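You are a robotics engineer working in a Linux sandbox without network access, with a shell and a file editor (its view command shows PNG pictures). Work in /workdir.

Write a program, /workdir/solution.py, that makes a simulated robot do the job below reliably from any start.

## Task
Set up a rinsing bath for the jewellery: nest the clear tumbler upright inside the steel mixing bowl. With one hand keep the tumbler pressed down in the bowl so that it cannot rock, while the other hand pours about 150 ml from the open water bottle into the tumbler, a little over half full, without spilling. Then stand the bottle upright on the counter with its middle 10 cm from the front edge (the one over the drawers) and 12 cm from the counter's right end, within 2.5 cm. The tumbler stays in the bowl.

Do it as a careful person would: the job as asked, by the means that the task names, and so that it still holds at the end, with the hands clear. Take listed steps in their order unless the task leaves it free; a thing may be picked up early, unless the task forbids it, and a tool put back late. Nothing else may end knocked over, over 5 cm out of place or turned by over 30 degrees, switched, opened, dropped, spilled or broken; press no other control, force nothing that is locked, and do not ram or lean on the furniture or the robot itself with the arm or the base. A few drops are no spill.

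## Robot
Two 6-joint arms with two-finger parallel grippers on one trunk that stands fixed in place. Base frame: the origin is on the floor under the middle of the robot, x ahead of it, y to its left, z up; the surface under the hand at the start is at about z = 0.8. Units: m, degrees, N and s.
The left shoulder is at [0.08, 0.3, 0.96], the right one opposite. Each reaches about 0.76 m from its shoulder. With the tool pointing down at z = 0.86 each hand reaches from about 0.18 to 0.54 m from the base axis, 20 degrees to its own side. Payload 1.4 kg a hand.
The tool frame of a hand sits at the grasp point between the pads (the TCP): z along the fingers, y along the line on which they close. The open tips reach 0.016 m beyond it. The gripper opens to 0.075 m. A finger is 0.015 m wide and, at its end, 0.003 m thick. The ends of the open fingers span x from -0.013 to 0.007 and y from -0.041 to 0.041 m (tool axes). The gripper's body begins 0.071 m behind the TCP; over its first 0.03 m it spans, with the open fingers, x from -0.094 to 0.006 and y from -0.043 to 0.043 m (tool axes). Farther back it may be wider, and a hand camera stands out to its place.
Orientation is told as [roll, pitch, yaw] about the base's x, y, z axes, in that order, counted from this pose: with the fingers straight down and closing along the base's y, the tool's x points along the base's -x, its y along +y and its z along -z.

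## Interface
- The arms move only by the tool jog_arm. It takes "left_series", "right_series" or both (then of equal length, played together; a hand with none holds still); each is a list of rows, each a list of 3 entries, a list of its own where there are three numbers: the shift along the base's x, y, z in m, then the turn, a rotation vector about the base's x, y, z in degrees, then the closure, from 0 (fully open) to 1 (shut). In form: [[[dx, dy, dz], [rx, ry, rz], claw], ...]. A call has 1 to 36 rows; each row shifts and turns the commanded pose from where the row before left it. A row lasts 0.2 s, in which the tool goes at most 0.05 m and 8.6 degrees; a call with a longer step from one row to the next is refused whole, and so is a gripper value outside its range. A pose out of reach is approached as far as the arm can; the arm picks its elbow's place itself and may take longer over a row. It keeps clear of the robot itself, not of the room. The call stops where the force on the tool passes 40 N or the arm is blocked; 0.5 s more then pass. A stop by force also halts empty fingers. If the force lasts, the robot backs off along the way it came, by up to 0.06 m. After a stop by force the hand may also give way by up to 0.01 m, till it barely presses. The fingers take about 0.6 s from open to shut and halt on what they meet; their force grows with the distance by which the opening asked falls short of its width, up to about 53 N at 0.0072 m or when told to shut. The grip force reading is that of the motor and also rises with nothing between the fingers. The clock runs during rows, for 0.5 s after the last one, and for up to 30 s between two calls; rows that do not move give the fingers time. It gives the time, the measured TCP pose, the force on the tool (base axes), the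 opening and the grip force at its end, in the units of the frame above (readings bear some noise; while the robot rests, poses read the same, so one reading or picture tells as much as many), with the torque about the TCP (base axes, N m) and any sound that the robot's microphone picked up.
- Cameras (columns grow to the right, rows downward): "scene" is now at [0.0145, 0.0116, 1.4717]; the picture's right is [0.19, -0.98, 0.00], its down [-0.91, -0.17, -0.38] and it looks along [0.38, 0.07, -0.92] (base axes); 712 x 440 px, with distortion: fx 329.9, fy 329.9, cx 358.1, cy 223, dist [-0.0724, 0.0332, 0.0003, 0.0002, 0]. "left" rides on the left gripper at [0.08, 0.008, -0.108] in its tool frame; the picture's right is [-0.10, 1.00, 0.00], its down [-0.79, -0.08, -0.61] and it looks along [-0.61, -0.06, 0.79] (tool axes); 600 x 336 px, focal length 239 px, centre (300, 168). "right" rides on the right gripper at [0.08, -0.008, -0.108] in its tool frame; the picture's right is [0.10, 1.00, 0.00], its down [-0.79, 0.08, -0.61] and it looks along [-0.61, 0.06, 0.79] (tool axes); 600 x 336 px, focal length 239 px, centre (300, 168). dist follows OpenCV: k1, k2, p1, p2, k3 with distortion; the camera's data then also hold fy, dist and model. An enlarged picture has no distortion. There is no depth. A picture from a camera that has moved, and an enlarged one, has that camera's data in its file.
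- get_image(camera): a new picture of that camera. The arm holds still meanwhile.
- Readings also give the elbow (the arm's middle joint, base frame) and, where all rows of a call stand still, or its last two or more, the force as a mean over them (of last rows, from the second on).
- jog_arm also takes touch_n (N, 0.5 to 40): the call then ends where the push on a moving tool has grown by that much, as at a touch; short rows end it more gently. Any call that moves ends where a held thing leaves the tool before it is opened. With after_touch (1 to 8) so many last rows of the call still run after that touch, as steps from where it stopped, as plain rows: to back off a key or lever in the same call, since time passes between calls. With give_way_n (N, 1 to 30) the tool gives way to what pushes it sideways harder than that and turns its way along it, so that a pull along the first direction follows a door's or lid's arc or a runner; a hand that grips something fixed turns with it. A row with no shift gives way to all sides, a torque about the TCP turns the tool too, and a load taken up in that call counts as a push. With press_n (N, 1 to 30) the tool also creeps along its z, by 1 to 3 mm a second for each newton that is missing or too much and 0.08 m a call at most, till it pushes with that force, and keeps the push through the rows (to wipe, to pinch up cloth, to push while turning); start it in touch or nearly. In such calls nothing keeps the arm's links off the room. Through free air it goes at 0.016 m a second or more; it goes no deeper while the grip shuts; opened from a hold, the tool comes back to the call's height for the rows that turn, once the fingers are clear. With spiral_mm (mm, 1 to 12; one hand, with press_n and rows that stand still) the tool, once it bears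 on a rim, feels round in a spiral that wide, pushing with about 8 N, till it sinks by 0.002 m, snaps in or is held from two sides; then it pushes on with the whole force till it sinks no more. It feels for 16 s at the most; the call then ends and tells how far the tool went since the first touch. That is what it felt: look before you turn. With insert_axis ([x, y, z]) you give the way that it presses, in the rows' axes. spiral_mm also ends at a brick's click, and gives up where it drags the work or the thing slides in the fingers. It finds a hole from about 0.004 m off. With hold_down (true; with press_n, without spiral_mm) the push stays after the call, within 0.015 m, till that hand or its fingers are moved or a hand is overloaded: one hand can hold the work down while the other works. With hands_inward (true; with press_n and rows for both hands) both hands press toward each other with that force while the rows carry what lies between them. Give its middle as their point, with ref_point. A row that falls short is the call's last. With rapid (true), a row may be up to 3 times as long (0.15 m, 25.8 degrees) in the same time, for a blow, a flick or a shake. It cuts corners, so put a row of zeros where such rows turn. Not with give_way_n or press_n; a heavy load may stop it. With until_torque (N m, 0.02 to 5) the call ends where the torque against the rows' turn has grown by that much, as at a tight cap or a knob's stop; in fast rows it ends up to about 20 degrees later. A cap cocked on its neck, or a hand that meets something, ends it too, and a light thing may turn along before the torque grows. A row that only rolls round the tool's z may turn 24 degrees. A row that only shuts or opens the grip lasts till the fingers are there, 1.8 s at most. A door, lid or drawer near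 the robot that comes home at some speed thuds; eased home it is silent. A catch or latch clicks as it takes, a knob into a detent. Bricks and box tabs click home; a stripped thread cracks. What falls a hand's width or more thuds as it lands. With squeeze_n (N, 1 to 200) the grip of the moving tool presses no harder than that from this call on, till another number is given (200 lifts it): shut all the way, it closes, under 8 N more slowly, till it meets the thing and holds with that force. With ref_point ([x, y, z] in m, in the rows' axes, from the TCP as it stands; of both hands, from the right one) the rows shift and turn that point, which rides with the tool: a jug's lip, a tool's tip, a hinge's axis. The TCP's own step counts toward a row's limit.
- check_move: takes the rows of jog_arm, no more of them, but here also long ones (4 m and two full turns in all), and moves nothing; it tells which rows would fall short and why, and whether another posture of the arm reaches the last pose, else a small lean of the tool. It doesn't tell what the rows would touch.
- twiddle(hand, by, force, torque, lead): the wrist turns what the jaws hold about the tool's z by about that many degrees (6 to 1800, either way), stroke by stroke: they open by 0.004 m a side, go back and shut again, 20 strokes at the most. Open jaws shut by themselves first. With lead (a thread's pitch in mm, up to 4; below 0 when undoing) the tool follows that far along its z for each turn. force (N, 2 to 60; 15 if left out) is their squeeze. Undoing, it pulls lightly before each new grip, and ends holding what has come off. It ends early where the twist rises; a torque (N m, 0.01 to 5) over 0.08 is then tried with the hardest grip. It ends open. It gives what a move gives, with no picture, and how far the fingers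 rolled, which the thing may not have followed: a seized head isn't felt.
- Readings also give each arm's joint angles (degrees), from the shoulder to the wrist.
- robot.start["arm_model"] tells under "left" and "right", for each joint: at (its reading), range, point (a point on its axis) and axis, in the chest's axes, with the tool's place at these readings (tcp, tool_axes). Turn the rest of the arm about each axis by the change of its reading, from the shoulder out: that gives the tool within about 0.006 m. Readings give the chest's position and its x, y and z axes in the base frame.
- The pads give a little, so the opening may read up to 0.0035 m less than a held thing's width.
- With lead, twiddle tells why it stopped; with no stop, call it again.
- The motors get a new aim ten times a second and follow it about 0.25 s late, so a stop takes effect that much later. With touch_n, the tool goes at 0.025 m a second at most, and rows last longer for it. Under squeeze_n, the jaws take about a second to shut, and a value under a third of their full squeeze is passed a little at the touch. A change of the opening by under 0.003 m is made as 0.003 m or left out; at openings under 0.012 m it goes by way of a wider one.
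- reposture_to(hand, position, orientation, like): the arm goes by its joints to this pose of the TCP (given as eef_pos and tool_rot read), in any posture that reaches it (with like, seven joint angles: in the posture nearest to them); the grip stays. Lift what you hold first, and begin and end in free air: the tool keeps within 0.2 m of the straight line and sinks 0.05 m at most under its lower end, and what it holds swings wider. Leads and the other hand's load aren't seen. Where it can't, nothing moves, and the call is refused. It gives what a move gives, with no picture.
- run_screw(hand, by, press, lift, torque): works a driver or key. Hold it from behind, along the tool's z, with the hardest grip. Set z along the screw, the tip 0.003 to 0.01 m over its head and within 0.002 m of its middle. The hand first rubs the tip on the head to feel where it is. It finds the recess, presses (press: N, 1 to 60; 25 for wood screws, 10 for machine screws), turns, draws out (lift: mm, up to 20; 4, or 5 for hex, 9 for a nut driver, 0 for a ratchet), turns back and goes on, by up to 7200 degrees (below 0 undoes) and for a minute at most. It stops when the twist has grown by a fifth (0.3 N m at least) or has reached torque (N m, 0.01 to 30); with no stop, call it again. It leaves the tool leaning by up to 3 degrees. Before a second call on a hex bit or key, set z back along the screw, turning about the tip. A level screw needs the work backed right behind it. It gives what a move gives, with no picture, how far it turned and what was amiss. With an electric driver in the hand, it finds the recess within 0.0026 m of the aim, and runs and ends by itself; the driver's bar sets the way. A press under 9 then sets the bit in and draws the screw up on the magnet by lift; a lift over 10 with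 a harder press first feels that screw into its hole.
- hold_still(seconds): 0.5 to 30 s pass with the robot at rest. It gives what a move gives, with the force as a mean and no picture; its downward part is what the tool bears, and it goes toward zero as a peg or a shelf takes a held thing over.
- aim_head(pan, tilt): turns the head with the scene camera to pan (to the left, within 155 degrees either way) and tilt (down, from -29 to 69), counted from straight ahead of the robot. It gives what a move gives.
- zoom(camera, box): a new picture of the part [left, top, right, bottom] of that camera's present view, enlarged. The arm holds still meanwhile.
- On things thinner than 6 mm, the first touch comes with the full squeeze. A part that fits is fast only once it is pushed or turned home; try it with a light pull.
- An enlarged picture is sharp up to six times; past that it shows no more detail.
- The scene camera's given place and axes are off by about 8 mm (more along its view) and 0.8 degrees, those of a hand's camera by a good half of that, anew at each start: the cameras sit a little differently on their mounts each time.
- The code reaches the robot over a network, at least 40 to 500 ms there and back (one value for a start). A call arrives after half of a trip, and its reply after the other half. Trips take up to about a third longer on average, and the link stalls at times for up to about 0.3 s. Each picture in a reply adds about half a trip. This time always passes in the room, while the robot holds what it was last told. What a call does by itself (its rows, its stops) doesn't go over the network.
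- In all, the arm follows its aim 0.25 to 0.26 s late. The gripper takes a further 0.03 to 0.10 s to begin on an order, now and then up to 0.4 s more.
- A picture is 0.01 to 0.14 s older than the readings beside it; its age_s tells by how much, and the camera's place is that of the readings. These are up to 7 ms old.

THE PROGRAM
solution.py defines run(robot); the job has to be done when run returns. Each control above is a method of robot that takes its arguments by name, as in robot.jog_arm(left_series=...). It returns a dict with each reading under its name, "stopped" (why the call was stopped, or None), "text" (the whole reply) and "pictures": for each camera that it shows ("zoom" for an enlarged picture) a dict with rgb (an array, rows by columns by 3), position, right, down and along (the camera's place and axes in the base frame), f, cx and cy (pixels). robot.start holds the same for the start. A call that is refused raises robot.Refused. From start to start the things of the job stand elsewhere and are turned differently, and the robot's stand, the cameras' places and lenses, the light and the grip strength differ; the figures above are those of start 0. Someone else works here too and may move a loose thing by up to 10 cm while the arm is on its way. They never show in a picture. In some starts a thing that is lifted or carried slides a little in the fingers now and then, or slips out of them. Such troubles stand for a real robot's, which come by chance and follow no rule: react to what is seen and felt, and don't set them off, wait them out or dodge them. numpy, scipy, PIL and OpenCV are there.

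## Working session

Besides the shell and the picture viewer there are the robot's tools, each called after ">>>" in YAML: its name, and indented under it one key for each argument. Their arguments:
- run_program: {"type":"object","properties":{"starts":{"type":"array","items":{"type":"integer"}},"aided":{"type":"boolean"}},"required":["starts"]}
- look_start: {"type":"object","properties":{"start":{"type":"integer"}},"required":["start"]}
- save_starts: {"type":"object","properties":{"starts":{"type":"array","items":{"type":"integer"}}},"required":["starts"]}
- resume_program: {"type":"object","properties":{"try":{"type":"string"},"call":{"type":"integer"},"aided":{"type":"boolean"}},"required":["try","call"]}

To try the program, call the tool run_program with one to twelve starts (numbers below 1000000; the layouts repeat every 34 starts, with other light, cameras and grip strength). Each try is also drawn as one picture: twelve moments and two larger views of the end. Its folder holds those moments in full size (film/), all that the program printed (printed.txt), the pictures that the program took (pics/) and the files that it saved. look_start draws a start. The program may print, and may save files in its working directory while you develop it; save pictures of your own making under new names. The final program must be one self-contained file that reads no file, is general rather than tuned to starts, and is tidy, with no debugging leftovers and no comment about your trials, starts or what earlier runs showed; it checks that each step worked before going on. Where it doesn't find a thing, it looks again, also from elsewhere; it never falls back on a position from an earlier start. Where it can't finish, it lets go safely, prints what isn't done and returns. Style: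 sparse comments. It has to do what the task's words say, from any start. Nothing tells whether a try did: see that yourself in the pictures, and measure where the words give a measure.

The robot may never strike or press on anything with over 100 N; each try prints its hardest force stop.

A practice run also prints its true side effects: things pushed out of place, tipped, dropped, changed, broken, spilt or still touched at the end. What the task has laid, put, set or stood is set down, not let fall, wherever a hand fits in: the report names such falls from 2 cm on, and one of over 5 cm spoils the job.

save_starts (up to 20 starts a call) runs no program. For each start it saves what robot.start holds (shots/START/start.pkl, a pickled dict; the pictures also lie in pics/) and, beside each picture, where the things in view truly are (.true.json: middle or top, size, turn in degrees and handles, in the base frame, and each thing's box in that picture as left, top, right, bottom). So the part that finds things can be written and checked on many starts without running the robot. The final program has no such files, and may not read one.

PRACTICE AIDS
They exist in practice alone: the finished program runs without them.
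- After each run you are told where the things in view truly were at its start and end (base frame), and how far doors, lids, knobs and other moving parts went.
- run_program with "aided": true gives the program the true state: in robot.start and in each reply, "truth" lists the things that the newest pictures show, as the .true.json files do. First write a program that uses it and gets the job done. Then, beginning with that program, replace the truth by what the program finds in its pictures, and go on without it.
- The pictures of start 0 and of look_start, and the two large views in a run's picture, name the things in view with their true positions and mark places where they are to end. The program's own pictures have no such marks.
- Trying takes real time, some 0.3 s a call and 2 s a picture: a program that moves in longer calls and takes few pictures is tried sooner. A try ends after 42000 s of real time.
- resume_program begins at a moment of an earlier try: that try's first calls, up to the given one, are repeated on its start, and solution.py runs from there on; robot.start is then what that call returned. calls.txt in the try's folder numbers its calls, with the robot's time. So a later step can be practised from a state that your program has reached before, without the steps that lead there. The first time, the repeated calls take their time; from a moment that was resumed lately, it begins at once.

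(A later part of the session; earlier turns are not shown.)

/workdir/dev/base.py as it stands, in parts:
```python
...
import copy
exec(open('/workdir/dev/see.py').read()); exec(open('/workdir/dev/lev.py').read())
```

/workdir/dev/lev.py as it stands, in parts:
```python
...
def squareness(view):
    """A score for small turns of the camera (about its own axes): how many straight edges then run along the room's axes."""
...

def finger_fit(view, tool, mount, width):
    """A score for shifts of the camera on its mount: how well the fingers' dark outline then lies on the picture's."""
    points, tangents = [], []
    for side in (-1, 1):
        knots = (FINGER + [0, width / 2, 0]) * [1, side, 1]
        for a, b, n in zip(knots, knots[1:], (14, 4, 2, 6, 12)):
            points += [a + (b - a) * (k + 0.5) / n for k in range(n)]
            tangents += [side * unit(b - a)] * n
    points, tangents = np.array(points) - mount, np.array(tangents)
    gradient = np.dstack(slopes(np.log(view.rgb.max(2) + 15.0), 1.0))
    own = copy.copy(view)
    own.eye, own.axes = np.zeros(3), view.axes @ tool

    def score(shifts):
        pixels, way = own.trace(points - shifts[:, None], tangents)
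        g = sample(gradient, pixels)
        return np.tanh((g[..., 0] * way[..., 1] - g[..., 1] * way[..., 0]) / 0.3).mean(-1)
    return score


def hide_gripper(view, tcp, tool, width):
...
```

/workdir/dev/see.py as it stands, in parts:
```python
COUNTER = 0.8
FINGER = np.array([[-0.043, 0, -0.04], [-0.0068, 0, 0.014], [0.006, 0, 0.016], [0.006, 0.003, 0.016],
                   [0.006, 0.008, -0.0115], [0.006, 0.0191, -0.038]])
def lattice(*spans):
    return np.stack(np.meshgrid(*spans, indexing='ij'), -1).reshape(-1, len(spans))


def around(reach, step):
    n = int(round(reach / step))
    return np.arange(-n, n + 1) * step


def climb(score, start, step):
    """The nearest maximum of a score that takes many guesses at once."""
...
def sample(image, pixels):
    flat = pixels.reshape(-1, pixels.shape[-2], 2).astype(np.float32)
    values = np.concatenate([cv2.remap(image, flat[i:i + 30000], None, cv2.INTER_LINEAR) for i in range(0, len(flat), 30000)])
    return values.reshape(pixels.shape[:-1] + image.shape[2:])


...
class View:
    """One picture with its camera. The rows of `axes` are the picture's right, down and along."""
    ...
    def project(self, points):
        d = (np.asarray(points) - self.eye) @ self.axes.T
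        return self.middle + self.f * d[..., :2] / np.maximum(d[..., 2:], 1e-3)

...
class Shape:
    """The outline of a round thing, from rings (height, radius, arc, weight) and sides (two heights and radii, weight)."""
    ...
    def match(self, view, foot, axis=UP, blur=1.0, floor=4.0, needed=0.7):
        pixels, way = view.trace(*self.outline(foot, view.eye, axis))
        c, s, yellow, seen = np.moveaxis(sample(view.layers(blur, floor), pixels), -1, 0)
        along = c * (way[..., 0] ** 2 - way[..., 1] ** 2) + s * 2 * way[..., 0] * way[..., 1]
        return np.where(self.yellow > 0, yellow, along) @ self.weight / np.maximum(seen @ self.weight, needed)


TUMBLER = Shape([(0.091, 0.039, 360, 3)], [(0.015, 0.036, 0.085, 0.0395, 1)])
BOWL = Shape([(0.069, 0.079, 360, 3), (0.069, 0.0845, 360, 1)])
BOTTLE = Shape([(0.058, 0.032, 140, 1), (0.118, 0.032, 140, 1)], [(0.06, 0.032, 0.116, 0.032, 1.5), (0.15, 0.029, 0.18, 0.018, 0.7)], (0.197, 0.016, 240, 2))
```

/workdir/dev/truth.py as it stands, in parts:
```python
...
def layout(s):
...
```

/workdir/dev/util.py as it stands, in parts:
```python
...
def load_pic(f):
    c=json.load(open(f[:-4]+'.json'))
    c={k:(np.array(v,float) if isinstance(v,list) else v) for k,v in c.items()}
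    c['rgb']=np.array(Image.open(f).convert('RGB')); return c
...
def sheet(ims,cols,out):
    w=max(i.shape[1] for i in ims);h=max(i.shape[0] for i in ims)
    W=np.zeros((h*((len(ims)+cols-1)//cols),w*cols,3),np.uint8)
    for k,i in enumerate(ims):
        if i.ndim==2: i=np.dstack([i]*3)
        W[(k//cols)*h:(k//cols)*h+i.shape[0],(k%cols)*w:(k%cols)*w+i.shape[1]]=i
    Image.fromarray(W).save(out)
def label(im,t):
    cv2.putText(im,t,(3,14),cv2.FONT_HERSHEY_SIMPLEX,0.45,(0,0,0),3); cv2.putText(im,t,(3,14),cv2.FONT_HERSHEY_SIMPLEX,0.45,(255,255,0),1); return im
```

```bash
mkdir -p /workdir/src && cd /workdir && cat > src/a_kin.py <<'E'
"""Nest the tumbler in the bowl, pour 150 ml into it while it is held down, and stand the bottle at its place."""
import copy

import cv2
import numpy as np
from scipy.ndimage import maximum_filter
from scipy.spatial.transform import Rotation as Rot

UP = np.array([0.0, 0.0, 1.0])
TOOL_DOWN = np.diag([-1.0, 1.0, -1.0])
COUNTER = 0.8


class Stuck(Exception):
    pass


def turn(axis, degrees):
    return Rot.from_rotvec(degrees * np.asarray(axis, float), degrees=True).as_matrix()


def rotvec(R):
    return Rot.from_matrix(R).as_rotvec(degrees=True)


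def unit(v):
    return v / np.linalg.norm(v)


def heading(degrees):
    return np.array([np.cos(np.radians(degrees)), np.sin(np.radians(degrees)), 0.0])


def bearing(v):
    return np.degrees(np.arctan2(v[1], v[0]))


def apart(a, b):
    return np.hypot(a[0] - b[0], a[1] - b[1])


def attitude(azimuth, lean):
    """Tool axes with the fingers leaning out from straight down (0) toward level (90)."""
    return turn(UP, azimuth) @ turn([0, 1, 0], -lean) @ TOOL_DOWN


class Chain:
    """An arm's kinematics. Its joints are azimuth, shoulder, elbow, wrist pitch, swing and roll, in degrees."""
    SHOULDER, UPPER, FORE, BEND, WRIST = 0.02, 0.264, 0.2522, 13.76, 0.074
    HAND = np.array([0.044, 0, 0.1663])
    LOW, HIGH = np.array([-140, -85, 20, -85, -85, -112]), np.array([140, 115, 170, 85, 85, 112])
    STIFFNESS = np.radians([80, 80, 80, 10, 10, 10])

    def __init__(self, base):
        self.base = np.array(base, float)

    def forward(self, q):
        pitch = q[1] + q[2] + q[3]
        slant = np.radians([q[1], q[1] + q[2] - self.BEND, pitch])
        links = np.array([self.UPPER, self.FORE, self.WRIST])
        knuckle = self.base + (self.SHOULDER + links @ np.sin(slant)) * heading(q[0]) + links @ np.cos(slant) * UP
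        R = attitude(q[0], 180 - pitch) @ turn([1, 0, 0], q[4]) @ turn(UP, q[5])
        return knuckle + R @ self.HAND, R

    def inverse(self, p, R, margin=0):
        knuckle = p - R @ self.HAND - self.base
        azimuth = bearing(knuckle)
        out = heading(azimuth)
        pitch = np.degrees(np.arctan2(R[:, 2] @ out, R[2, 2])) % 360
        local = attitude(azimuth, 180 - pitch).T @ R
        swing, roll = np.degrees([np.arctan2(-local[1, 2], local[2, 2]), np.arctan2(-local[0, 1], local[0, 0])])
        r = knuckle @ out - self.SHOULDER - self.WRIST * np.sin(np.radians(pitch))
        h = knuckle[2] - self.WRIST * np.cos(np.radians(pitch))
        c = (r * r + h * h - self.UPPER ** 2 - self.FORE ** 2) / (2 * self.UPPER * self.FORE)
        if abs(c) > 1:
            return None
        fold = np.arccos(c)
        upper = np.degrees(np.arctan2(r, h) - np.arctan2(self.FORE * np.sin(fold), self.UPPER + self.FORE * c))
        elbow = np.degrees(fold) + self.BEND
        q = np.array([azimuth, upper, elbow, pitch - upper - elbow, swing, roll])
        return q if np.all((q >= self.LOW + margin) & (q <= self.HIGH - margin)) else None

    def give(self, q, place):
        """How far the soft joints yield to one newton of weight at this place in the tool frame."""
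        def height(angles):
            p, R = self.forward(angles)
            return (p + R @ place)[2]
        level = height(q)
        return np.array([level - height(q + 0.01 * e) for e in np.eye(6)]) / np.radians(0.01) / self.STIFFNESS
E
python - <<'E'
import re
see=open('/workdir/dev/see.py').read().replace("COUNTER = 0.8\n","")
see=see[:see.index('TUMBLER = Shape')]
see+='''TUMBLER = Shape([(0.091, 0.039, 360, 3)], [(0.015, 0.036, 0.085, 0.0395, 1)])
BOWL = Shape([(0.069, 0.079, 360, 3), (0.069, 0.0845, 360, 1)])
BOTTLE = Shape([(0.057, 0.032, 140, 1), (0.107, 0.032, 140, 1)], [(0.058, 0.032, 0.106, 0.032, 1.5), (0.145, 0.0285, 0.178, 0.017, 0.7)], (0.196, 0.016, 240, 2))


'''
open('/workdir/src/b_see.py','w').write('\n\n'+see+open('/workdir/dev/lev.py').read()+'''

def search(views, shape, low, high, z=COUNTER, avoid=()):
    """Where the shape stands best in all the views together, as refined in the view that shows it best."""
    xs, ys = (np.arange(a, b, 0.004) for a, b in zip(low, high))
    grid = lattice(xs, ys, [z])
    maps = [np.concatenate([shape.match(view, grid[i:i + 4000], blur=1.8, floor=1.5) for i in range(0, len(grid), 4000)]) for view in views]
    total = sum(maximum_filter(np.maximum(m, 0).reshape(len(xs), -1), 5).ravel() ** 2 for m in maps)
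    for place, radius in avoid:
        total[np.linalg.norm(grid[:, :2] - place[:2], axis=1) < radius] = 0
    near = np.linalg.norm(grid - grid[np.argmax(total)], axis=1) < 0.02
    return max((refine(view, shape, grid[near][np.argmax(m[near])], 0.004) for view, m in zip(views, maps)), key=lambda fit: fit[1])


def refine(view, shape, guess, reach, axis=UP):
    """The shape's foot within some reach of a guess, and how well it fits there."""
    def score(feet, **how):
        return shape.match(view, feet, axis, **how) - 0.02 * ((feet[:, 2] - guess[2]) / 0.008) ** 2
    grid = guess + lattice(around(reach, 0.002), around(reach, 0.002), around(0.01, 0.002))
    rough = score(grid, blur=1.8, floor=1.5)
    return max((climb(score, grid[k], 0.002) for k in np.argsort(-rough)[:4]), key=lambda fit: fit[1])
''')
E
cat > src/c_arm.py <<'E'


def eased(n):
    u = np.linspace(0, 1, n + 1)[1:]
    return u - np.sin(2 * np.pi * u) / (2 * np.pi) * min(1, 8 / n)


def between(a, b, u):
    return a[0] + u * (b[0] - a[0]), turn(rotvec(b[1] @ a[1].T), u) @ a[1]


class Hand:
    """An arm with its camera. Its poses are true ones, as far as the pictures tell them from the readings."""
    PIVOT = np.array([0.04, 0.0, -0.1])
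    OPEN = 0.075

    def __init__(self, robot, side, readings):
        self.robot, self.side, self.readings = robot, side, readings
        model = robot.start['arm_model'][side]['point']
        self.chain = Chain(np.add(robot.start['chest position'], [model[0][0], model[0][1], model[1][2]]))
        self.aim = p, R = self.read()
        self.listed_mount = R.T @ (np.array(robot.start['pictures'][side]['position']) - p)
        self.mount, self.skew = self.listed_mount, np.eye(3)
        self.claw, self.weight, self.load_at = 0.0, 0.0, np.zeros(3)

    @property
    def width(self):
        return self.readings[self.side + '_gripper_width']

    def read(self):
        angles = self.readings[self.side + '_tool_rot']
        return np.array(self.readings[self.side + '_eef_pos']), Rot.from_euler('xyz', angles, degrees=True).as_matrix() @ TOOL_DOWN

    def true(self, p, R):
        return p + R @ (self.PIVOT - self.skew @ self.PIVOT), R @ self.skew

    def pose(self):
        return self.true(*self.read())

    def solve(self, p, R, margin=0):
        R = R @ self.skew.T
        return self.chain.inverse(p - R @ (self.PIVOT - self.skew @ self.PIVOT), R, margin)

    def reaches(self, poses, margin=3):
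        return all(self.solve(*pose, margin) is not None for pose in poses)

    def joints(self, pose=None):
        q = self.chain.inverse(*self.read(), -5) if pose is None else self.solve(*pose, -2)
        if q is None:
            raise Stuck(f'the {self.side} hand cannot reach its place')
        return q

    def send(self, rows, **options):
        for i in range(0, len(rows), 36):
            part = rows[i:i + 36]
            series = [[shift.tolist(), twist.tolist(), self.claw] for shift, twist in part]
            reply = self.robot.jog_arm(**{self.side + '_series': series}, **options)
            self.readings.update(reply)
            if reply['stopped']:
                raise Stuck(f'the {self.side} hand was stopped: {reply["stopped"]}')
            for shift, twist in part:
                self.aim = self.aim[0] + shift, turn(twist, 1) @ self.aim[1]

    def steps(self, poses, rest=1):
        rows = [(b[0] - a[0], rotvec(b[1] @ a[1].T)) for a, b in zip(poses, poses[1:])]
        return rows + [(np.zeros(3), np.zeros(3))] * rest

    def follow(self, path, weight=None, rest=1):
        """Run along a path of joint angles, aiming off by what the load bends the joints; the load may change on the way."""
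        path = [self.joints()] + list(path)
        weights = np.linspace(self.weight, self.weight if weight is None else weight, len(path))
        aims = [self.chain.forward(q - w * self.chain.give(q, self.load_at) if w else q) for q, w in zip(path, weights)]
        self.weight = weights[-1]
        self.send(self.steps(aims, rest))

    def line(self, pose, speed=0.08, spin=25, **how):
        start = self.pose()
        seconds = max(np.linalg.norm(pose[0] - start[0]) / speed, np.linalg.norm(rotvec(pose[1] @ start[1].T)) / spin)
        self.follow([self.joints(between(start, pose, u)) for u in eased(2 + int(seconds / 0.2))], **how)

    def go(self, pose, within=0.002, **how):
        self.line(pose, **how)
        for _ in range(3):
            p, R = self.pose()
            if np.linalg.norm(p - pose[0]) < within and np.linalg.norm(rotvec(R @ pose[1].T)) < 400 * within:
                break
            self.line(pose)

    def sweep(self, pose):
        """A move in free air, by the joints."""
        start, end = self.joints(), self.joints(pose)
        self.follow([start + u * (end - start) for u in eased(3 + int(np.abs(end - start).max() / 3))])

    def rise(self, z):
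        """Straight up, leaning out only as far as the wrist needs."""
        p, R = self.pose()
        axis, lean, path = heading(bearing(p - self.chain.base) + 90), 0, []
        for u in eased(3 + int(max(z - p[2], 0) / 0.015)):
            place = p + u * max(z - p[2], 0) * UP
            while lean < 60 and not self.reaches([(place, turn(axis, -lean) @ R)], 1):
                lean += 1
            path.append(self.joints((place, turn(axis, -lean) @ R)))
        self.follow(path)

    def bear(self, weight):
        """Take up or put off a load, or press (below zero), without leaving the pose."""
        self.follow([self.joints()] * (3 + int(2 * abs(weight - self.weight))), weight)

    def grip(self, width, **options):
        self.claw = float(np.clip(1 - width / self.OPEN, 0, 1))
        self.send(self.steps([], 3), **options)
        return self.width

    def picture(self):
        view = View(self.robot.get_image(camera=self.side)['pictures'][self.side])
        view.read, view.width = self.read(), self.width
        view.lens = view.axes @ view.read[1]
        return view

    def place_camera(self, view):
        tcp, tool = self.true(*view.read)
        view.eye, view.axes = tcp + tool @ self.mount, view.lens @ tool.T
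        hide_gripper(view, tcp, tool, view.width)

    def level(self, views, reach, firmness):
        """Correct the tool's axes by the straight edges of the room."""
        for view in views:
            self.place_camera(view)
        scores = [squareness(view) for view in views]

        def score(turns, blur=0.0):
            return sum(s(turns, blur) for s in scores) - firmness * (turns ** 2).sum(-1)
        grid = lattice(*[around(reach, 1.25)] * 3)
        twist, _ = climb(score, grid[np.argmax(score(grid, 0.01))], 0.6)
        self.skew = self.skew @ turn(twist @ views[0].lens, 1)
        for view in views:
            self.place_camera(view)

    def calibrate(self, views):
        """Find from pictures of the open fingers and the room where the camera sits and how the tool truly points."""
        scores = [finger_fit(view, self.listed_mount) for view in views]

        def score(shifts):
            return sum(s(shifts) for s in scores)
        grid = lattice(*[around(0.014, 0.002)] * 3)
        self.mount = self.listed_mount + climb(score, grid[np.argmax(score(grid))], 0.001)[0]
        self.level(views, 8.75, 0.2)

    def look(self):
        view = self.picture()
        self.level([view], 2.5, 8)
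        return view
E
python - <<'E'
f='/workdir/src/b_see.py'; s=open(f).read()
s=s.replace("def finger_fit(view, tool, mount, width):","def finger_fit(view, mount):").replace("(FINGER + [0, width / 2, 0])","(FINGER + [0, view.width / 2, 0])").replace("np.zeros(3), view.axes @ tool","np.zeros(3), view.lens")
open(f,'w').write(s)
E
```

```text
(no output)
```

```bash
cd /workdir && cat >> src/b_see.py <<'E'


def find_corner(views, inside):
    """The counter's front right corner, from where the colour of its top ends; `inside` is a place on that top."""
    xs, ys = np.arange(0.15, inside[0] + 0.2, 0.002), np.arange(-0.75, inside[1] + 0.25, 0.002)
    plane = lattice(xs, ys, [COUNTER]).reshape(len(xs), len(ys), 3)
    tops, seens = [], []
    for view in views:
        logs = np.log(cv2.GaussianBlur(view.rgb.astype(np.float32), (0, 0), 0.8) + 10)
        tint, seen = np.moveaxis(sample(np.dstack([logs[..., 2] - logs[..., 0], view.free]), view.project(plane)), -1, 0)
        near = (seen > 0.99) & (np.abs(plane[..., 0] - inside[0]) < 0.06) & (np.abs(plane[..., 1] - inside[1]) < 0.2)
        if near.sum() > 500:
            tops.append(np.exp(-0.5 * ((tint - np.median(tint[near])) / 0.06) ** 2))
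            seens.append(seen > 0.99)
    if not tops:
        return None

    def onset(top, seen):
        both = seen[:, 4:] & seen[:, :-4]
        count = both.sum((0, 2))
        rise = np.convolve(((top[:, 4:] - top[:, :-4]) * both).sum((0, 2)) / np.maximum(count, 30), [0.25, 0.5, 0.25], 'same')
        return np.argmax(rise) + 2, rise.max()
    top, seen = np.array(tops), np.array(seens)
    i, front = onset(top[:, xs < inside[0]][:, :, ys > inside[1] - 0.25], seen[:, xs < inside[0]][:, :, ys > inside[1] - 0.25])
    j, end = onset(*(m[:, i + 5:i + 100][:, :, ys < inside[1]].transpose(0, 2, 1) for m in (top, seen)))
    return np.array([xs[i], ys[j], COUNTER]) if min(front, end) > 0.25 else None
E
cat > src/d_job.py <<'E'


class Job:
    LOOKOUTS = {'left': [(0.30, 0.22, 1.07, -5, 18), (0.46, 0.2, 1.06, -10, 27)],
                'right': [(0.43, -0.2, 1.08, 8, 26), (0.26, -0.24, 1.07, 5, 18)]}
    TUMBLER_HEIGHT, TUMBLER_WEIGHT, BOWL_FLOOR = 0.092, 2.3, 0.004
    GRASP_HEIGHT, GRASP_LEAN = 0.08, 72

    def __init__(self, robot):
        self.robot, self.readings = robot, dict(robot.start)
        self.left, self.right = (Hand(robot, side, self.readings) for side in ('left', 'right'))

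    def lookout(self, hand, k):
        x, y, z, azimuth, lean = self.LOOKOUTS[hand.side][k]
        hand.sweep((np.array([x, y, z]), attitude(azimuth, lean)))

    def survey(self):
        views = {}
        for hand in (self.left, self.right):
            views[hand.side] = [hand.picture()]
            hand.rise(1.07)
        for hand in (self.left, self.right):
            for k in range(2):
                self.lookout(hand, k)
                views[hand.side].append(hand.picture())
            hand.calibrate(views[hand.side])
        left, right = views['left'][1:], views['right'][1:]
        self.bowl, a = search(left + right, BOWL, (0.3, -0.3), (0.76, 0.35))
        self.tumbler, b = search(left + right, TUMBLER, (0.3, -0.15), (0.76, 0.5), avoid=[(self.bowl, 0.11)])
        self.bottle, c = search(right, BOTTLE, (0.3, -0.5), (0.76, 0.1), avoid=[(self.bowl, 0.11)])
        self.corner = find_corner(right, self.bowl)
        note('survey', a, b, c, bowl=self.bowl, tumbler=self.tumbler, bottle=self.bottle, corner=self.corner)

    def pinch(self, foot, above=0.0):
        azimuth = bearing(foot - self.left.chain.base) - 10
        rim = foot + (self.TUMBLER_HEIGHT - 0.007 + above) * UP
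        return rim + 0.035 * heading(azimuth + 90) + 0.003 * heading(azimuth), attitude(azimuth, self.lean)

    def take_tumbler(self):
        hand = self.left
        self.lean = 60
        while self.lean < 70 and not hand.reaches([self.pinch(self.bowl, 0.1), self.pinch(self.tumbler, 0.1)]):
            self.lean += 1
        out = unit((self.tumbler - hand.chain.base) * [1, 1, 0])
        for back, above, lean in ((0.05, 0.14, 42), (0.05, 0.08, self.lean), (0.0, 0.04, self.lean), (0.0, 0.0, self.lean)):
            p, R = self.pinch(self.tumbler, above)
            pose = p - back * out, attitude(bearing(R[:, 2]), lean)
            while not hand.reaches([pose]):
                pose = pose[0] - 0.01 * out, pose[1]
            if lean < 50:
                hand.sweep(pose)
            else:
                hand.go(pose, 0.002 if back == 0 else 0.01)
            foot, score = refine(hand.look(), TUMBLER, self.tumbler, 0.016)
            note('tumbler', score, tumbler=foot)
            if score > 0.35:
                self.tumbler = foot
            if above == 0.08:
                hand.grip(0.04)
        hand.go(self.pinch(self.tumbler))
        hand.grip(0, squeeze_n=30)
        p, R = hand.pose()
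        self.foot_in_hand = R.T @ (self.tumbler - p)
        hand.load_at = R.T @ (self.tumbler + 0.04 * UP - p)
        note('pinched', hand.width)
        hand.look()
        hand.line((p + 0.01 * UP, R), speed=0.01, weight=self.TUMBLER_WEIGHT)
        note('taken', *(hand.pose()[0] - p))
        hand.go(self.pinch(self.tumbler, 0.09), 0.004)
        hand.look()

    def nest(self):
        hand = self.left
        for above in (0.09, 0.05, 0.025):
            hand.go(self.pinch(self.bowl, above), 0.003)
            view = hand.look()
            foot, score = refine(view, BOWL, self.bowl, 0.016)
            p, R = hand.pose()
            held, fit = refine(view, TUMBLER, p + R @ self.foot_in_hand, 0.01)
            note('nest', score, fit, *(R.T @ (held - p) - self.foot_in_hand), bowl=foot, tumbler=held)
            self.right.look()
            if score > 0.35:
                self.bowl = foot
        hand.go(self.pinch(self.bowl, 0.01))
        hand.line(self.pinch(self.bowl, self.BOWL_FLOOR), speed=0.005, weight=0)
        hand.look()
        hand.grip(0.03)
        view = hand.look()
        self.tumbler, score = refine(view, TUMBLER, self.bowl + self.BOWL_FLOOR * UP, 0.012)
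        note('seated', score, tumbler=self.tumbler)
        hand.go(self.pinch(self.tumbler))
        hand.grip(0)
        hand.look()
        p, R = hand.pose()
        hand.load_at = np.zeros(3)
        hand.bear(-4)
        note('pressed', hand.width, *(hand.pose()[0] - p), *rotvec(hand.pose()[1] @ R.T))
        hand.look()
        hand.send(hand.steps([], 10), press_n=4, hold_down=True, insert_axis=[0, 0, -1])
        note('held', hand.width, *(hand.pose()[0] - p), *rotvec(hand.pose()[1] @ R.T))
        hand.look()

    def clasp(self, foot, azimuth, back=0.0, above=0.0):
        return foot + (self.GRASP_HEIGHT + above) * UP - back * heading(azimuth), attitude(azimuth, self.GRASP_LEAN)

    def approach_azimuth(self, foot):
        hand = self.right
        for extra in range(0, 70, 5):
            azimuth = bearing(foot - hand.chain.base) + extra
            if hand.reaches([self.clasp(foot, azimuth, back) for back in (0, 0.08)], 5):
                return azimuth
        raise Stuck('the bottle is out of reach')

    def take_bottle(self):
        hand = self.right
        self.bottle, score = refine(hand.look(), BOTTLE, self.bottle, 0.016)
        azimuth = self.approach_azimuth(self.bottle)
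        hand.sweep(self.clasp(self.bottle, azimuth, 0.1, 0.1))
        for back, above in ((0.1, 0.1), (0.07, 0), (0.035, 0), (0, 0)):
            hand.go(self.clasp(self.bottle, azimuth, back, above), 0.01 if above else 0.0015, speed=0.06)
            foot, score = refine(hand.look(), BOTTLE, self.bottle, 0.016)
            note('bottle', score, bottle=foot)
            if score > 0.35:
                self.bottle = foot
        hand.grip(0, squeeze_n=20)
        hand.look()
        p, R = hand.pose()
        self.foot_in_hand = R.T @ (self.bottle - p)
        hand.load_at = R.T @ (self.bottle + 0.085 * UP - p)
        hand.line((p + 0.02 * UP, R), speed=0.01, weight=4.8)
        note('taken', hand.width, *(hand.pose()[0] - p), *rotvec(hand.pose()[1] @ R.T))
        hand.go((p + 0.04 * UP, R))
        hand.look()
        hand.line((p, R), speed=0.01)
        hand.bear(0)
        hand.grip(0.075)
        hand.line(self.clasp(self.bottle, azimuth, 0.07))
        hand.look()


def run(robot):
    job = Job(robot)
    job.survey()
    job.take_tumbler()
    job.nest()
    job.take_bottle()
E
cat > dev/tail.py <<'E'


import pickle, time, traceback
_run, _log, _truth = run, [], {}
_names = {'bowl': ('wash bowl', .035), 'tumbler': ('tumbler', .046), 'bottle': ('water bottle', .1065)}
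def note(tag, *values, **places):
    text = f'{len(_log) - 1} {tag} ' + ' '.join(f'{v:.3f}' if abs(v) < 1 else f'{v:.1f}' for v in values)
    for k, p in places.items():
        t = _truth.get(_names[k][0]) if k in _names else _truth.get('lid')
        if p is None: text += f' {k} None'
        elif t:
            true = np.array(t['centre']) - ([0, 0, _names[k][1]] if k in _names else [.21, .15, .006])
            text += f' {k}{np.round((p - true) * 1000).astype(int).tolist()}'.replace(', ', ',') + (f"t{t['tilt']}" if t.get('tilt') else '')
        else: text += f' {k}@{np.round(p * 1000).astype(int).tolist()}'.replace(', ', ',')
    _notes.append(text)
_notes = []
class _Proxy:
    def __init__(self, robot):
        self._r = robot; self.start = robot.start; self.Refused = robot.Refused; self._keep('start', {}, robot.start)
    def _keep(self, name, kw, r):
        for t in r.get('truth') or []:
            if 'centre' in t: _truth[t['name']] = t
        e = dict(r); e['pictures'] = {c: {**p, 'rgb': cv2.imencode('.png', p['rgb'])[1].tobytes()} for c, p in (r.get('pictures') or {}).items()}
        _log.append((name, kw, e)); return r
    def __getattr__(self, name):
        return lambda **kw: self._keep(name, kw, getattr(self._r, name)(**kw))
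def run(robot):
    try: _run(_Proxy(robot))
    except Exception: _notes.append(traceback.format_exc()); print(traceback.format_exc()[-300:])
    finally: pickle.dump(_log, open('log.pkl', 'wb')); open('notes.txt', 'w').write('\n'.join(_notes) + '\n')
E
cat > build.sh <<'E'
#!/bin/bash
cd /workdir; cat src/*.py > lib.py; cat lib.py dev/tail.py > solution.py; python -c "import solution"
E
chmod +x build.sh; ./build.sh && cat > /tmp/t.py <<'E'
import sys,glob; sys.path[:0]=['/workdir','/workdir/dev']
from lib import *; from util import *; from truth import layout
import pickle
for s in(21,30,14):
    class R: start=pickle.load(open(f'shots/{s}/start.pkl','rb'))
    h=Hand(R,'right',dict(R.start)); V=[]
    log=pickle.load(open(f'runs/009_start{s}/log.pkl','rb'))
    fs=sorted(glob.glob(f'runs/009_start{s}/pics/*_right.png'))[1:3]; js=[e for e in log if e['tag']=='survey']
    for f,e in zip(fs,js):
        h.readings.update(e); v=View(load_pic(f)); v.read,v.width=h.read(),h.width; v.lens=v.axes@v.read[1]; V.append(v)
    h.calibrate(V); T=layout(s); print(h.mount,rotvec(h.skew),find_corner(V,T['wash bowl']),T['corner'],search(V,BOTTLE,(.3,-.5),(.76,.1)),T['water bottle'])
    for side in('left','right'):
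        h=Hand(R,side,dict(R.start))
        for x,y,z,a,l in Job.LOOKOUTS[side]: assert h.reaches([(np.array([x,y,z]),attitude(a,l))],1),(side,x)
E
python /tmp/t.py
```

```text
[ 0.08001608 -0.01084384 -0.10618383] [3.41026645 2.32469997 3.26509614] [ 0.392 -0.458  0.8  ] [ 0.4  -0.45  0.8 ] (array([ 0.46925, -0.23975,  0.80025]), np.float64(0.6851442838192473)) [ 0.468 -0.236  0.906]
[ 0.07574291 -0.00849307 -0.10868279] [ 0.171161   -2.67989225  1.72666773] [ 0.35  -0.454  0.8  ] [ 0.35 -0.45  0.8 ] (array([ 0.39425, -0.27675,  0.80225]), np.float64(0.5504923801455043)) [ 0.389 -0.273  0.906]
[ 0.08284262 -0.00970171 -0.10413919] [-0.3678653  -3.22255091  4.04024637] [ 0.452 -0.456  0.8  ] [ 0.45 -0.45  0.8 ] (array([ 0.58175, -0.25475,  0.79975]), np.float64(0.608841313004023)) [ 0.573 -0.247  0.906]
```

>>> run_program:
  starts: [5,14]
  aided: true

```text
start 5: the program ran to its end; ended at 135 s after 94 calls; force stops 0; side effects: tumbler is still touched; picture: runs/010_start5/film.png
truly, at the start (base frame, m): tumbler middle [0.53, 0.209, 0.846], turned 118.0 degrees; wash bowl top [0.446, 0.013, 0.804], turned -50.0 degrees; water bottle middle [0.485, -0.154, 0.906], turned -93.0 degrees; counter packing end top [0.49, 0.02, 0.8], turned -90.0 degrees; lid middle [0.56, -0.2, 0.806], turned -90.0 degrees; ring box lid middle [0.669, -0.312, 0.84], turned to -0.0 degrees (shut 0.0, open 100.0); ring box middle [0.67, -0.312, 0.818], turned -90.0 degrees; counter scale tare button middle [0.649, 0.19, 0.819], slid to -0.0 (shut 0.0, open 0.002); wash bowl middle [0.446, 0.013, 0.835], turned -50.0 degrees; receipt pad middle [0.665, 0.43, 0.802], turned -90.0 degrees; long gift box lid middle [0.672, -0.145, 0.879], turned to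 -0.0 degrees (shut 0.0, open 100.0); top right drawer middle [0.541, 0.481, 0.667], slid to 0.0 (shut 0.0, open 0.36); long gift box middle [0.672, -0.145, 0.837], turned -90.0 degrees; clear key middle [0.647, 0.107, 0.815], slid to -0.0 (shut 0.0, open 0.002); 0 key middle [0.647, 0.076, 0.815], slid to -0.0 (shut 0.0, open 0.002); 1 key middle [0.677, 0.107, 0.815], slid to -0.0 (shut 0.0, open 0.002)
truly, at the end (base frame, m): tumbler middle [0.481, 0.002, 0.859], turned 139.0 degrees; wash bowl top [0.47, 0.006, 0.804], turned -42.0 degrees; water bottle middle [0.485, -0.152, 0.906], turned -92.0 degrees; wash bowl middle [0.47, 0.006, 0.835], turned -42.0 degrees; lid middle [0.56, -0.2, 0.806], turned -90.0 degrees; equals key middle [0.647, 0.045, 0.815], slid to -0.0 (shut 0.0, open 0.002); plus key middle [0.647, 0.014, 0.815], slid to -0.0 (shut 0.0, open 0.002); 0 key middle [0.647, 0.076, 0.815], slid to -0.0 (shut 0.0, open 0.002); clear key middle [0.647, 0.107, 0.815], slid to -0.0 (shut 0.0, open 0.002); 3 key middle [0.677, 0.045, 0.815], slid to -0.0 (shut 0.0, open 0.002); minus key middle [0.677, 0.014, 0.815], slid to -0.0 (shut 0.0, open 0.002); 2 key middle [0.677, 0.076, 0.815], slid to -0.0 (shut 0.0, open 0.002); 1 key middle [0.677, 0.107, 0.815], slid to -0.0 (shut 0.0, open 0.002); 6 key middle [0.707, 0.045, 0.815], slid to -0.0 (shut 0.0, open 0.002); times key middle [0.707, 0.014, 0.815], slid to -0.0 (shut 0.0, open 0.002); 5 key middle [0.707, 0.076, 0.815], slid to -0.0 (shut 0.0, open 0.002)
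truly, parts that move: ring box lid turns from 0 (shut) to 100 (open) degrees: -0 at the start, -0 to -0 on the way, -0 at the end; counter scale tare button slides from 0 (shut) to 2 (open) mm: -0 at the start, -0 to -0 on the way, -0 at the end; long gift box lid turns from 0 (shut) to 100 (open) degrees: -0 at the start, -0 to -0 on the way, -0 at the end; top right drawer slides from 0 (shut) to 360 (open) mm: 0 at the start, 0 to 0 on the way, 0 at the end; clear key slides from 0 (shut) to 2 (open) mm: -0 at the start, -0 to -0 on the way, -0 at the end; 0 key slides from 0 (shut) to 2 (open) mm: -0 at the start, -0 to -0 on the way, -0 at the end; 1 key slides from 0 (shut) to 2 (open) mm: -0 at the start, -0 to -0 on the way, -0 at the end; plus key slides from 0 (shut) to 2 (open) mm: -0 at the start, -0 to -0 on the way, -0 at the end

start 14: the program ran to its end; ended at 124 s after 87 calls; force stops 0; side effects: tumbler is still touched; picture: runs/010_start14/film.png
truly, at the start (base frame, m): tumbler middle [0.649, 0.154, 0.846], turned 20.0 degrees; wash bowl top [0.616, -0.016, 0.804], turned -85.0 degrees; water bottle middle [0.573, -0.247, 0.906], turned -97.0 degrees; counter packing end top [0.59, -0.08, 0.8], turned -90.0 degrees; lid middle [0.66, -0.3, 0.806], turned -90.0 degrees; top right drawer middle [0.641, 0.381, 0.667], slid to 0.0 (shut 0.0, open 0.36); wash bowl middle [0.616, -0.016, 0.835], turned -85.0 degrees; receipt pad middle [0.765, 0.33, 0.802], turned -90.0 degrees; long gift box lid middle [0.772, -0.245, 0.879], turned to -0.0 degrees (shut 0.0, open 100.0); long gift box middle [0.772, -0.245, 0.837], turned -90.0 degrees; ring box lid middle [0.769, -0.412, 0.84], turned to -0.0 degrees (shut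 0.0, open 100.0); ring box middle [0.77, -0.412, 0.818], turned -90.0 degrees; ink pad middle [0.769, 0.455, 0.806], turned -90.0 degrees; counter scale tare button middle [0.749, 0.09, 0.819], slid to -0.0 (shut 0.0, open 0.002); plus key middle [0.747, -0.086, 0.815], slid to -0.0 (shut 0.0, open 0.002); equals key middle [0.747, -0.055, 0.815], slid to -0.0 (shut 0.0, open 0.002)
truly, at the end (base frame, m): tumbler middle [0.62, -0.019, 0.85], turned 20.0 degrees; wash bowl top [0.617, -0.017, 0.804], turned -85.0 degrees; water bottle middle [0.569, -0.246, 0.906], turned -97.0 degrees; counter packing end top [0.59, -0.08, 0.8], turned -90.0 degrees; wash bowl middle [0.617, -0.017, 0.835], turned -85.0 degrees; clear key middle [0.747, 0.007, 0.815], slid to -0.0 (shut 0.0, open 0.002); 0 key middle [0.747, -0.024, 0.815], slid to -0.0 (shut 0.0, open 0.002); equals key middle [0.747, -0.055, 0.815], slid to -0.0 (shut 0.0, open 0.002); 1 key middle [0.777, 0.007, 0.815], slid to -0.0 (shut 0.0, open 0.002); counter scale tare button middle [0.749, 0.09, 0.819], slid to -0.0 (shut 0.0, open 0.002); 2 key middle [0.777, -0.024, 0.815], slid to -0.0 (shut 0.0, open 0.002); plus key middle [0.747, -0.086, 0.815], slid to -0.0 (shut 0.0, open 0.002); 3 key middle [0.777, -0.055, 0.815], slid to -0.0 (shut 0.0, open 0.002); minus key middle [0.777, -0.086, 0.815], slid to -0.0 (shut 0.0, open 0.002); lid middle [0.66, -0.3, 0.806], turned -90.0 degrees; 4 key middle [0.807, 0.007, 0.815], slid to -0.0 (shut 0.0, open 0.002)
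truly, parts that move: top right drawer slides from 0 (shut) to 360 (open) mm: 0 at the start, 0 to 0 on the way, 0 at the end; long gift box lid turns from 0 (shut) to 100 (open) degrees: -0 at the start, -0 to -0 on the way, -0 at the end; ring box lid turns from 0 (shut) to 100 (open) degrees: -0 at the start, -0 to -0 on the way, -0 at the end; counter scale tare button slides from 0 (shut) to 2 (open) mm: -0 at the start, -0 to -0 on the way, -0 at the end; plus key slides from 0 (shut) to 2 (open) mm: -0 at the start, -0 to -0 on the way, -0 at the end; equals key slides from 0 (shut) to 2 (open) mm: -0 at the start, -0 to -0 on the way, -0 at the end; minus key slides from 0 (shut) to 2 (open) mm: -0 at the start, -0 to -0 on the way, -0 at the end; 1 key slides from 0 (shut) to 2 (open) mm: -0 at the start, -0 to -0 on the way, -0 at the end
```

```bash
cd /workdir && cat > dev/logs.py <<'E'
import pickle,cv2,numpy as np,sys
sys.path[:0]=['/workdir','/workdir/dev']
from util import sheet,label,dots
def load(d):
    log=pickle.load(open(f'/workdir/runs/{d}/log.pkl','rb'))
    for _,_,e in log:
        for p in e['pictures'].values(): p['rgb']=cv2.imdecode(np.frombuffer(p['rgb'],np.uint8),cv2.IMREAD_COLOR)
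    return log
def upright(im): return np.ascontiguousarray(im[::-1,::-1])
if __name__=='__main__':
    log=load(sys.argv[1]); ns=[int(a) for a in sys.argv[3:]]
    if len(ns)==2 and ns[1]<0: ns=[i for i in range(ns[0],min(-ns[1]+1,len(log))) if log[i][2]['pictures']]
    sheet([label(upright(p['rgb']),f'{i} {c}') for i in ns for c,p in log[i][2]['pictures'].items()],int(sys.argv[2]),'/workdir/view/a.png')
E
cat runs/010_start5/notes.txt runs/010_start14/notes.txt; python dev/logs.py 010_start5 3 14 -66
```

```text
12 survey 0.787 0.735 0.608 bowl[1,3,-5] tumbler[5,0,-2] bottle[2,1,3] corner[-4,-2,0]
14 tumbler 0.552 tumbler[3,0,-3]
16 tumbler 0.632 tumbler[8,-1,-4]
20 tumbler 0.668 tumbler[4,-1,-2]
23 tumbler 0.416 tumbler[9,-3,-2]
27 pinched 0.008
29 taken -0.000 -0.001 0.003
35 nest 0.364 0.287 -0.005 -0.003 0.010 bowl[11,-20,-6] tumbler[5,-7,0]t4
40 nest 0.483 0.248 -0.005 -0.003 0.011 bowl[20,-11,-5] tumbler[6,-8,0]t3
46 nest 0.513 0.368 -0.008 -0.004 0.013 bowl[9,-2,-6]t5 tumbler[9,-10,0]t3
55 seated 0.164 tumbler[30,-18,-20]t28
62 pressed 0.008 -0.001 0.001 -0.002 0.213 0.477 0.141
64 held 0.008 -0.001 0.001 -0.003 -0.232 0.596 -0.154
70 bottle 0.559 bottle[-1,0,9]
73 bottle 0.570 bottle[-1,1,12]
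76 bottle 0.658 bottle[-2,3,12]
81 bottle 0.541 bottle[-1,4,13]
84 taken 0.061 -0.002 -0.002 0.011 -0.445 1.0 -0.004
12 survey 0.724 0.570 0.632 bowl[6,-7,-6] tumbler[-2,-1,4] bottle[8,-6,0] corner[-2,-8,0]
14 tumbler 0.641 tumbler[6,-4,1]
17 tumbler 0.653 tumbler[3,-5,6]
21 tumbler 0.647 tumbler[2,-8,7]
24 tumbler 0.407 tumbler[-1,-3,8]
29 pinched 0.010
31 taken 0.000 0.002 0.004
37 nest 0.342 0.214 -0.005 -0.002 0.013 bowl[19,-36,2] tumbler[0,-14,7]t7
40 nest 0.443 0.210 -0.006 -0.001 0.014 bowl[0,-9,5] tumbler[3,-14,7]t6
43 nest 0.595 0.174 0.002 0.001 0.005 bowl[-9,-5,9] tumbler[-5,-6,5]t7
52 seated 0.239 tumbler[0,-7,10]
58 pressed 0.009 -0.001 0.000 -0.002 -0.101 0.643 0.127
60 held 0.009 -0.000 0.001 -0.002 -0.236 -0.094 0.430
66 bottle 0.657 bottle[10,-4,-4]
71 bottle 0.571 bottle[13,-2,-1]
74 bottle 0.635 bottle[10,-2,-1]
77 bottle 0.524 bottle[12,-3,-1]
80 taken 0.060 -0.004 0.000 0.004 -0.272 1.7 0.062
```

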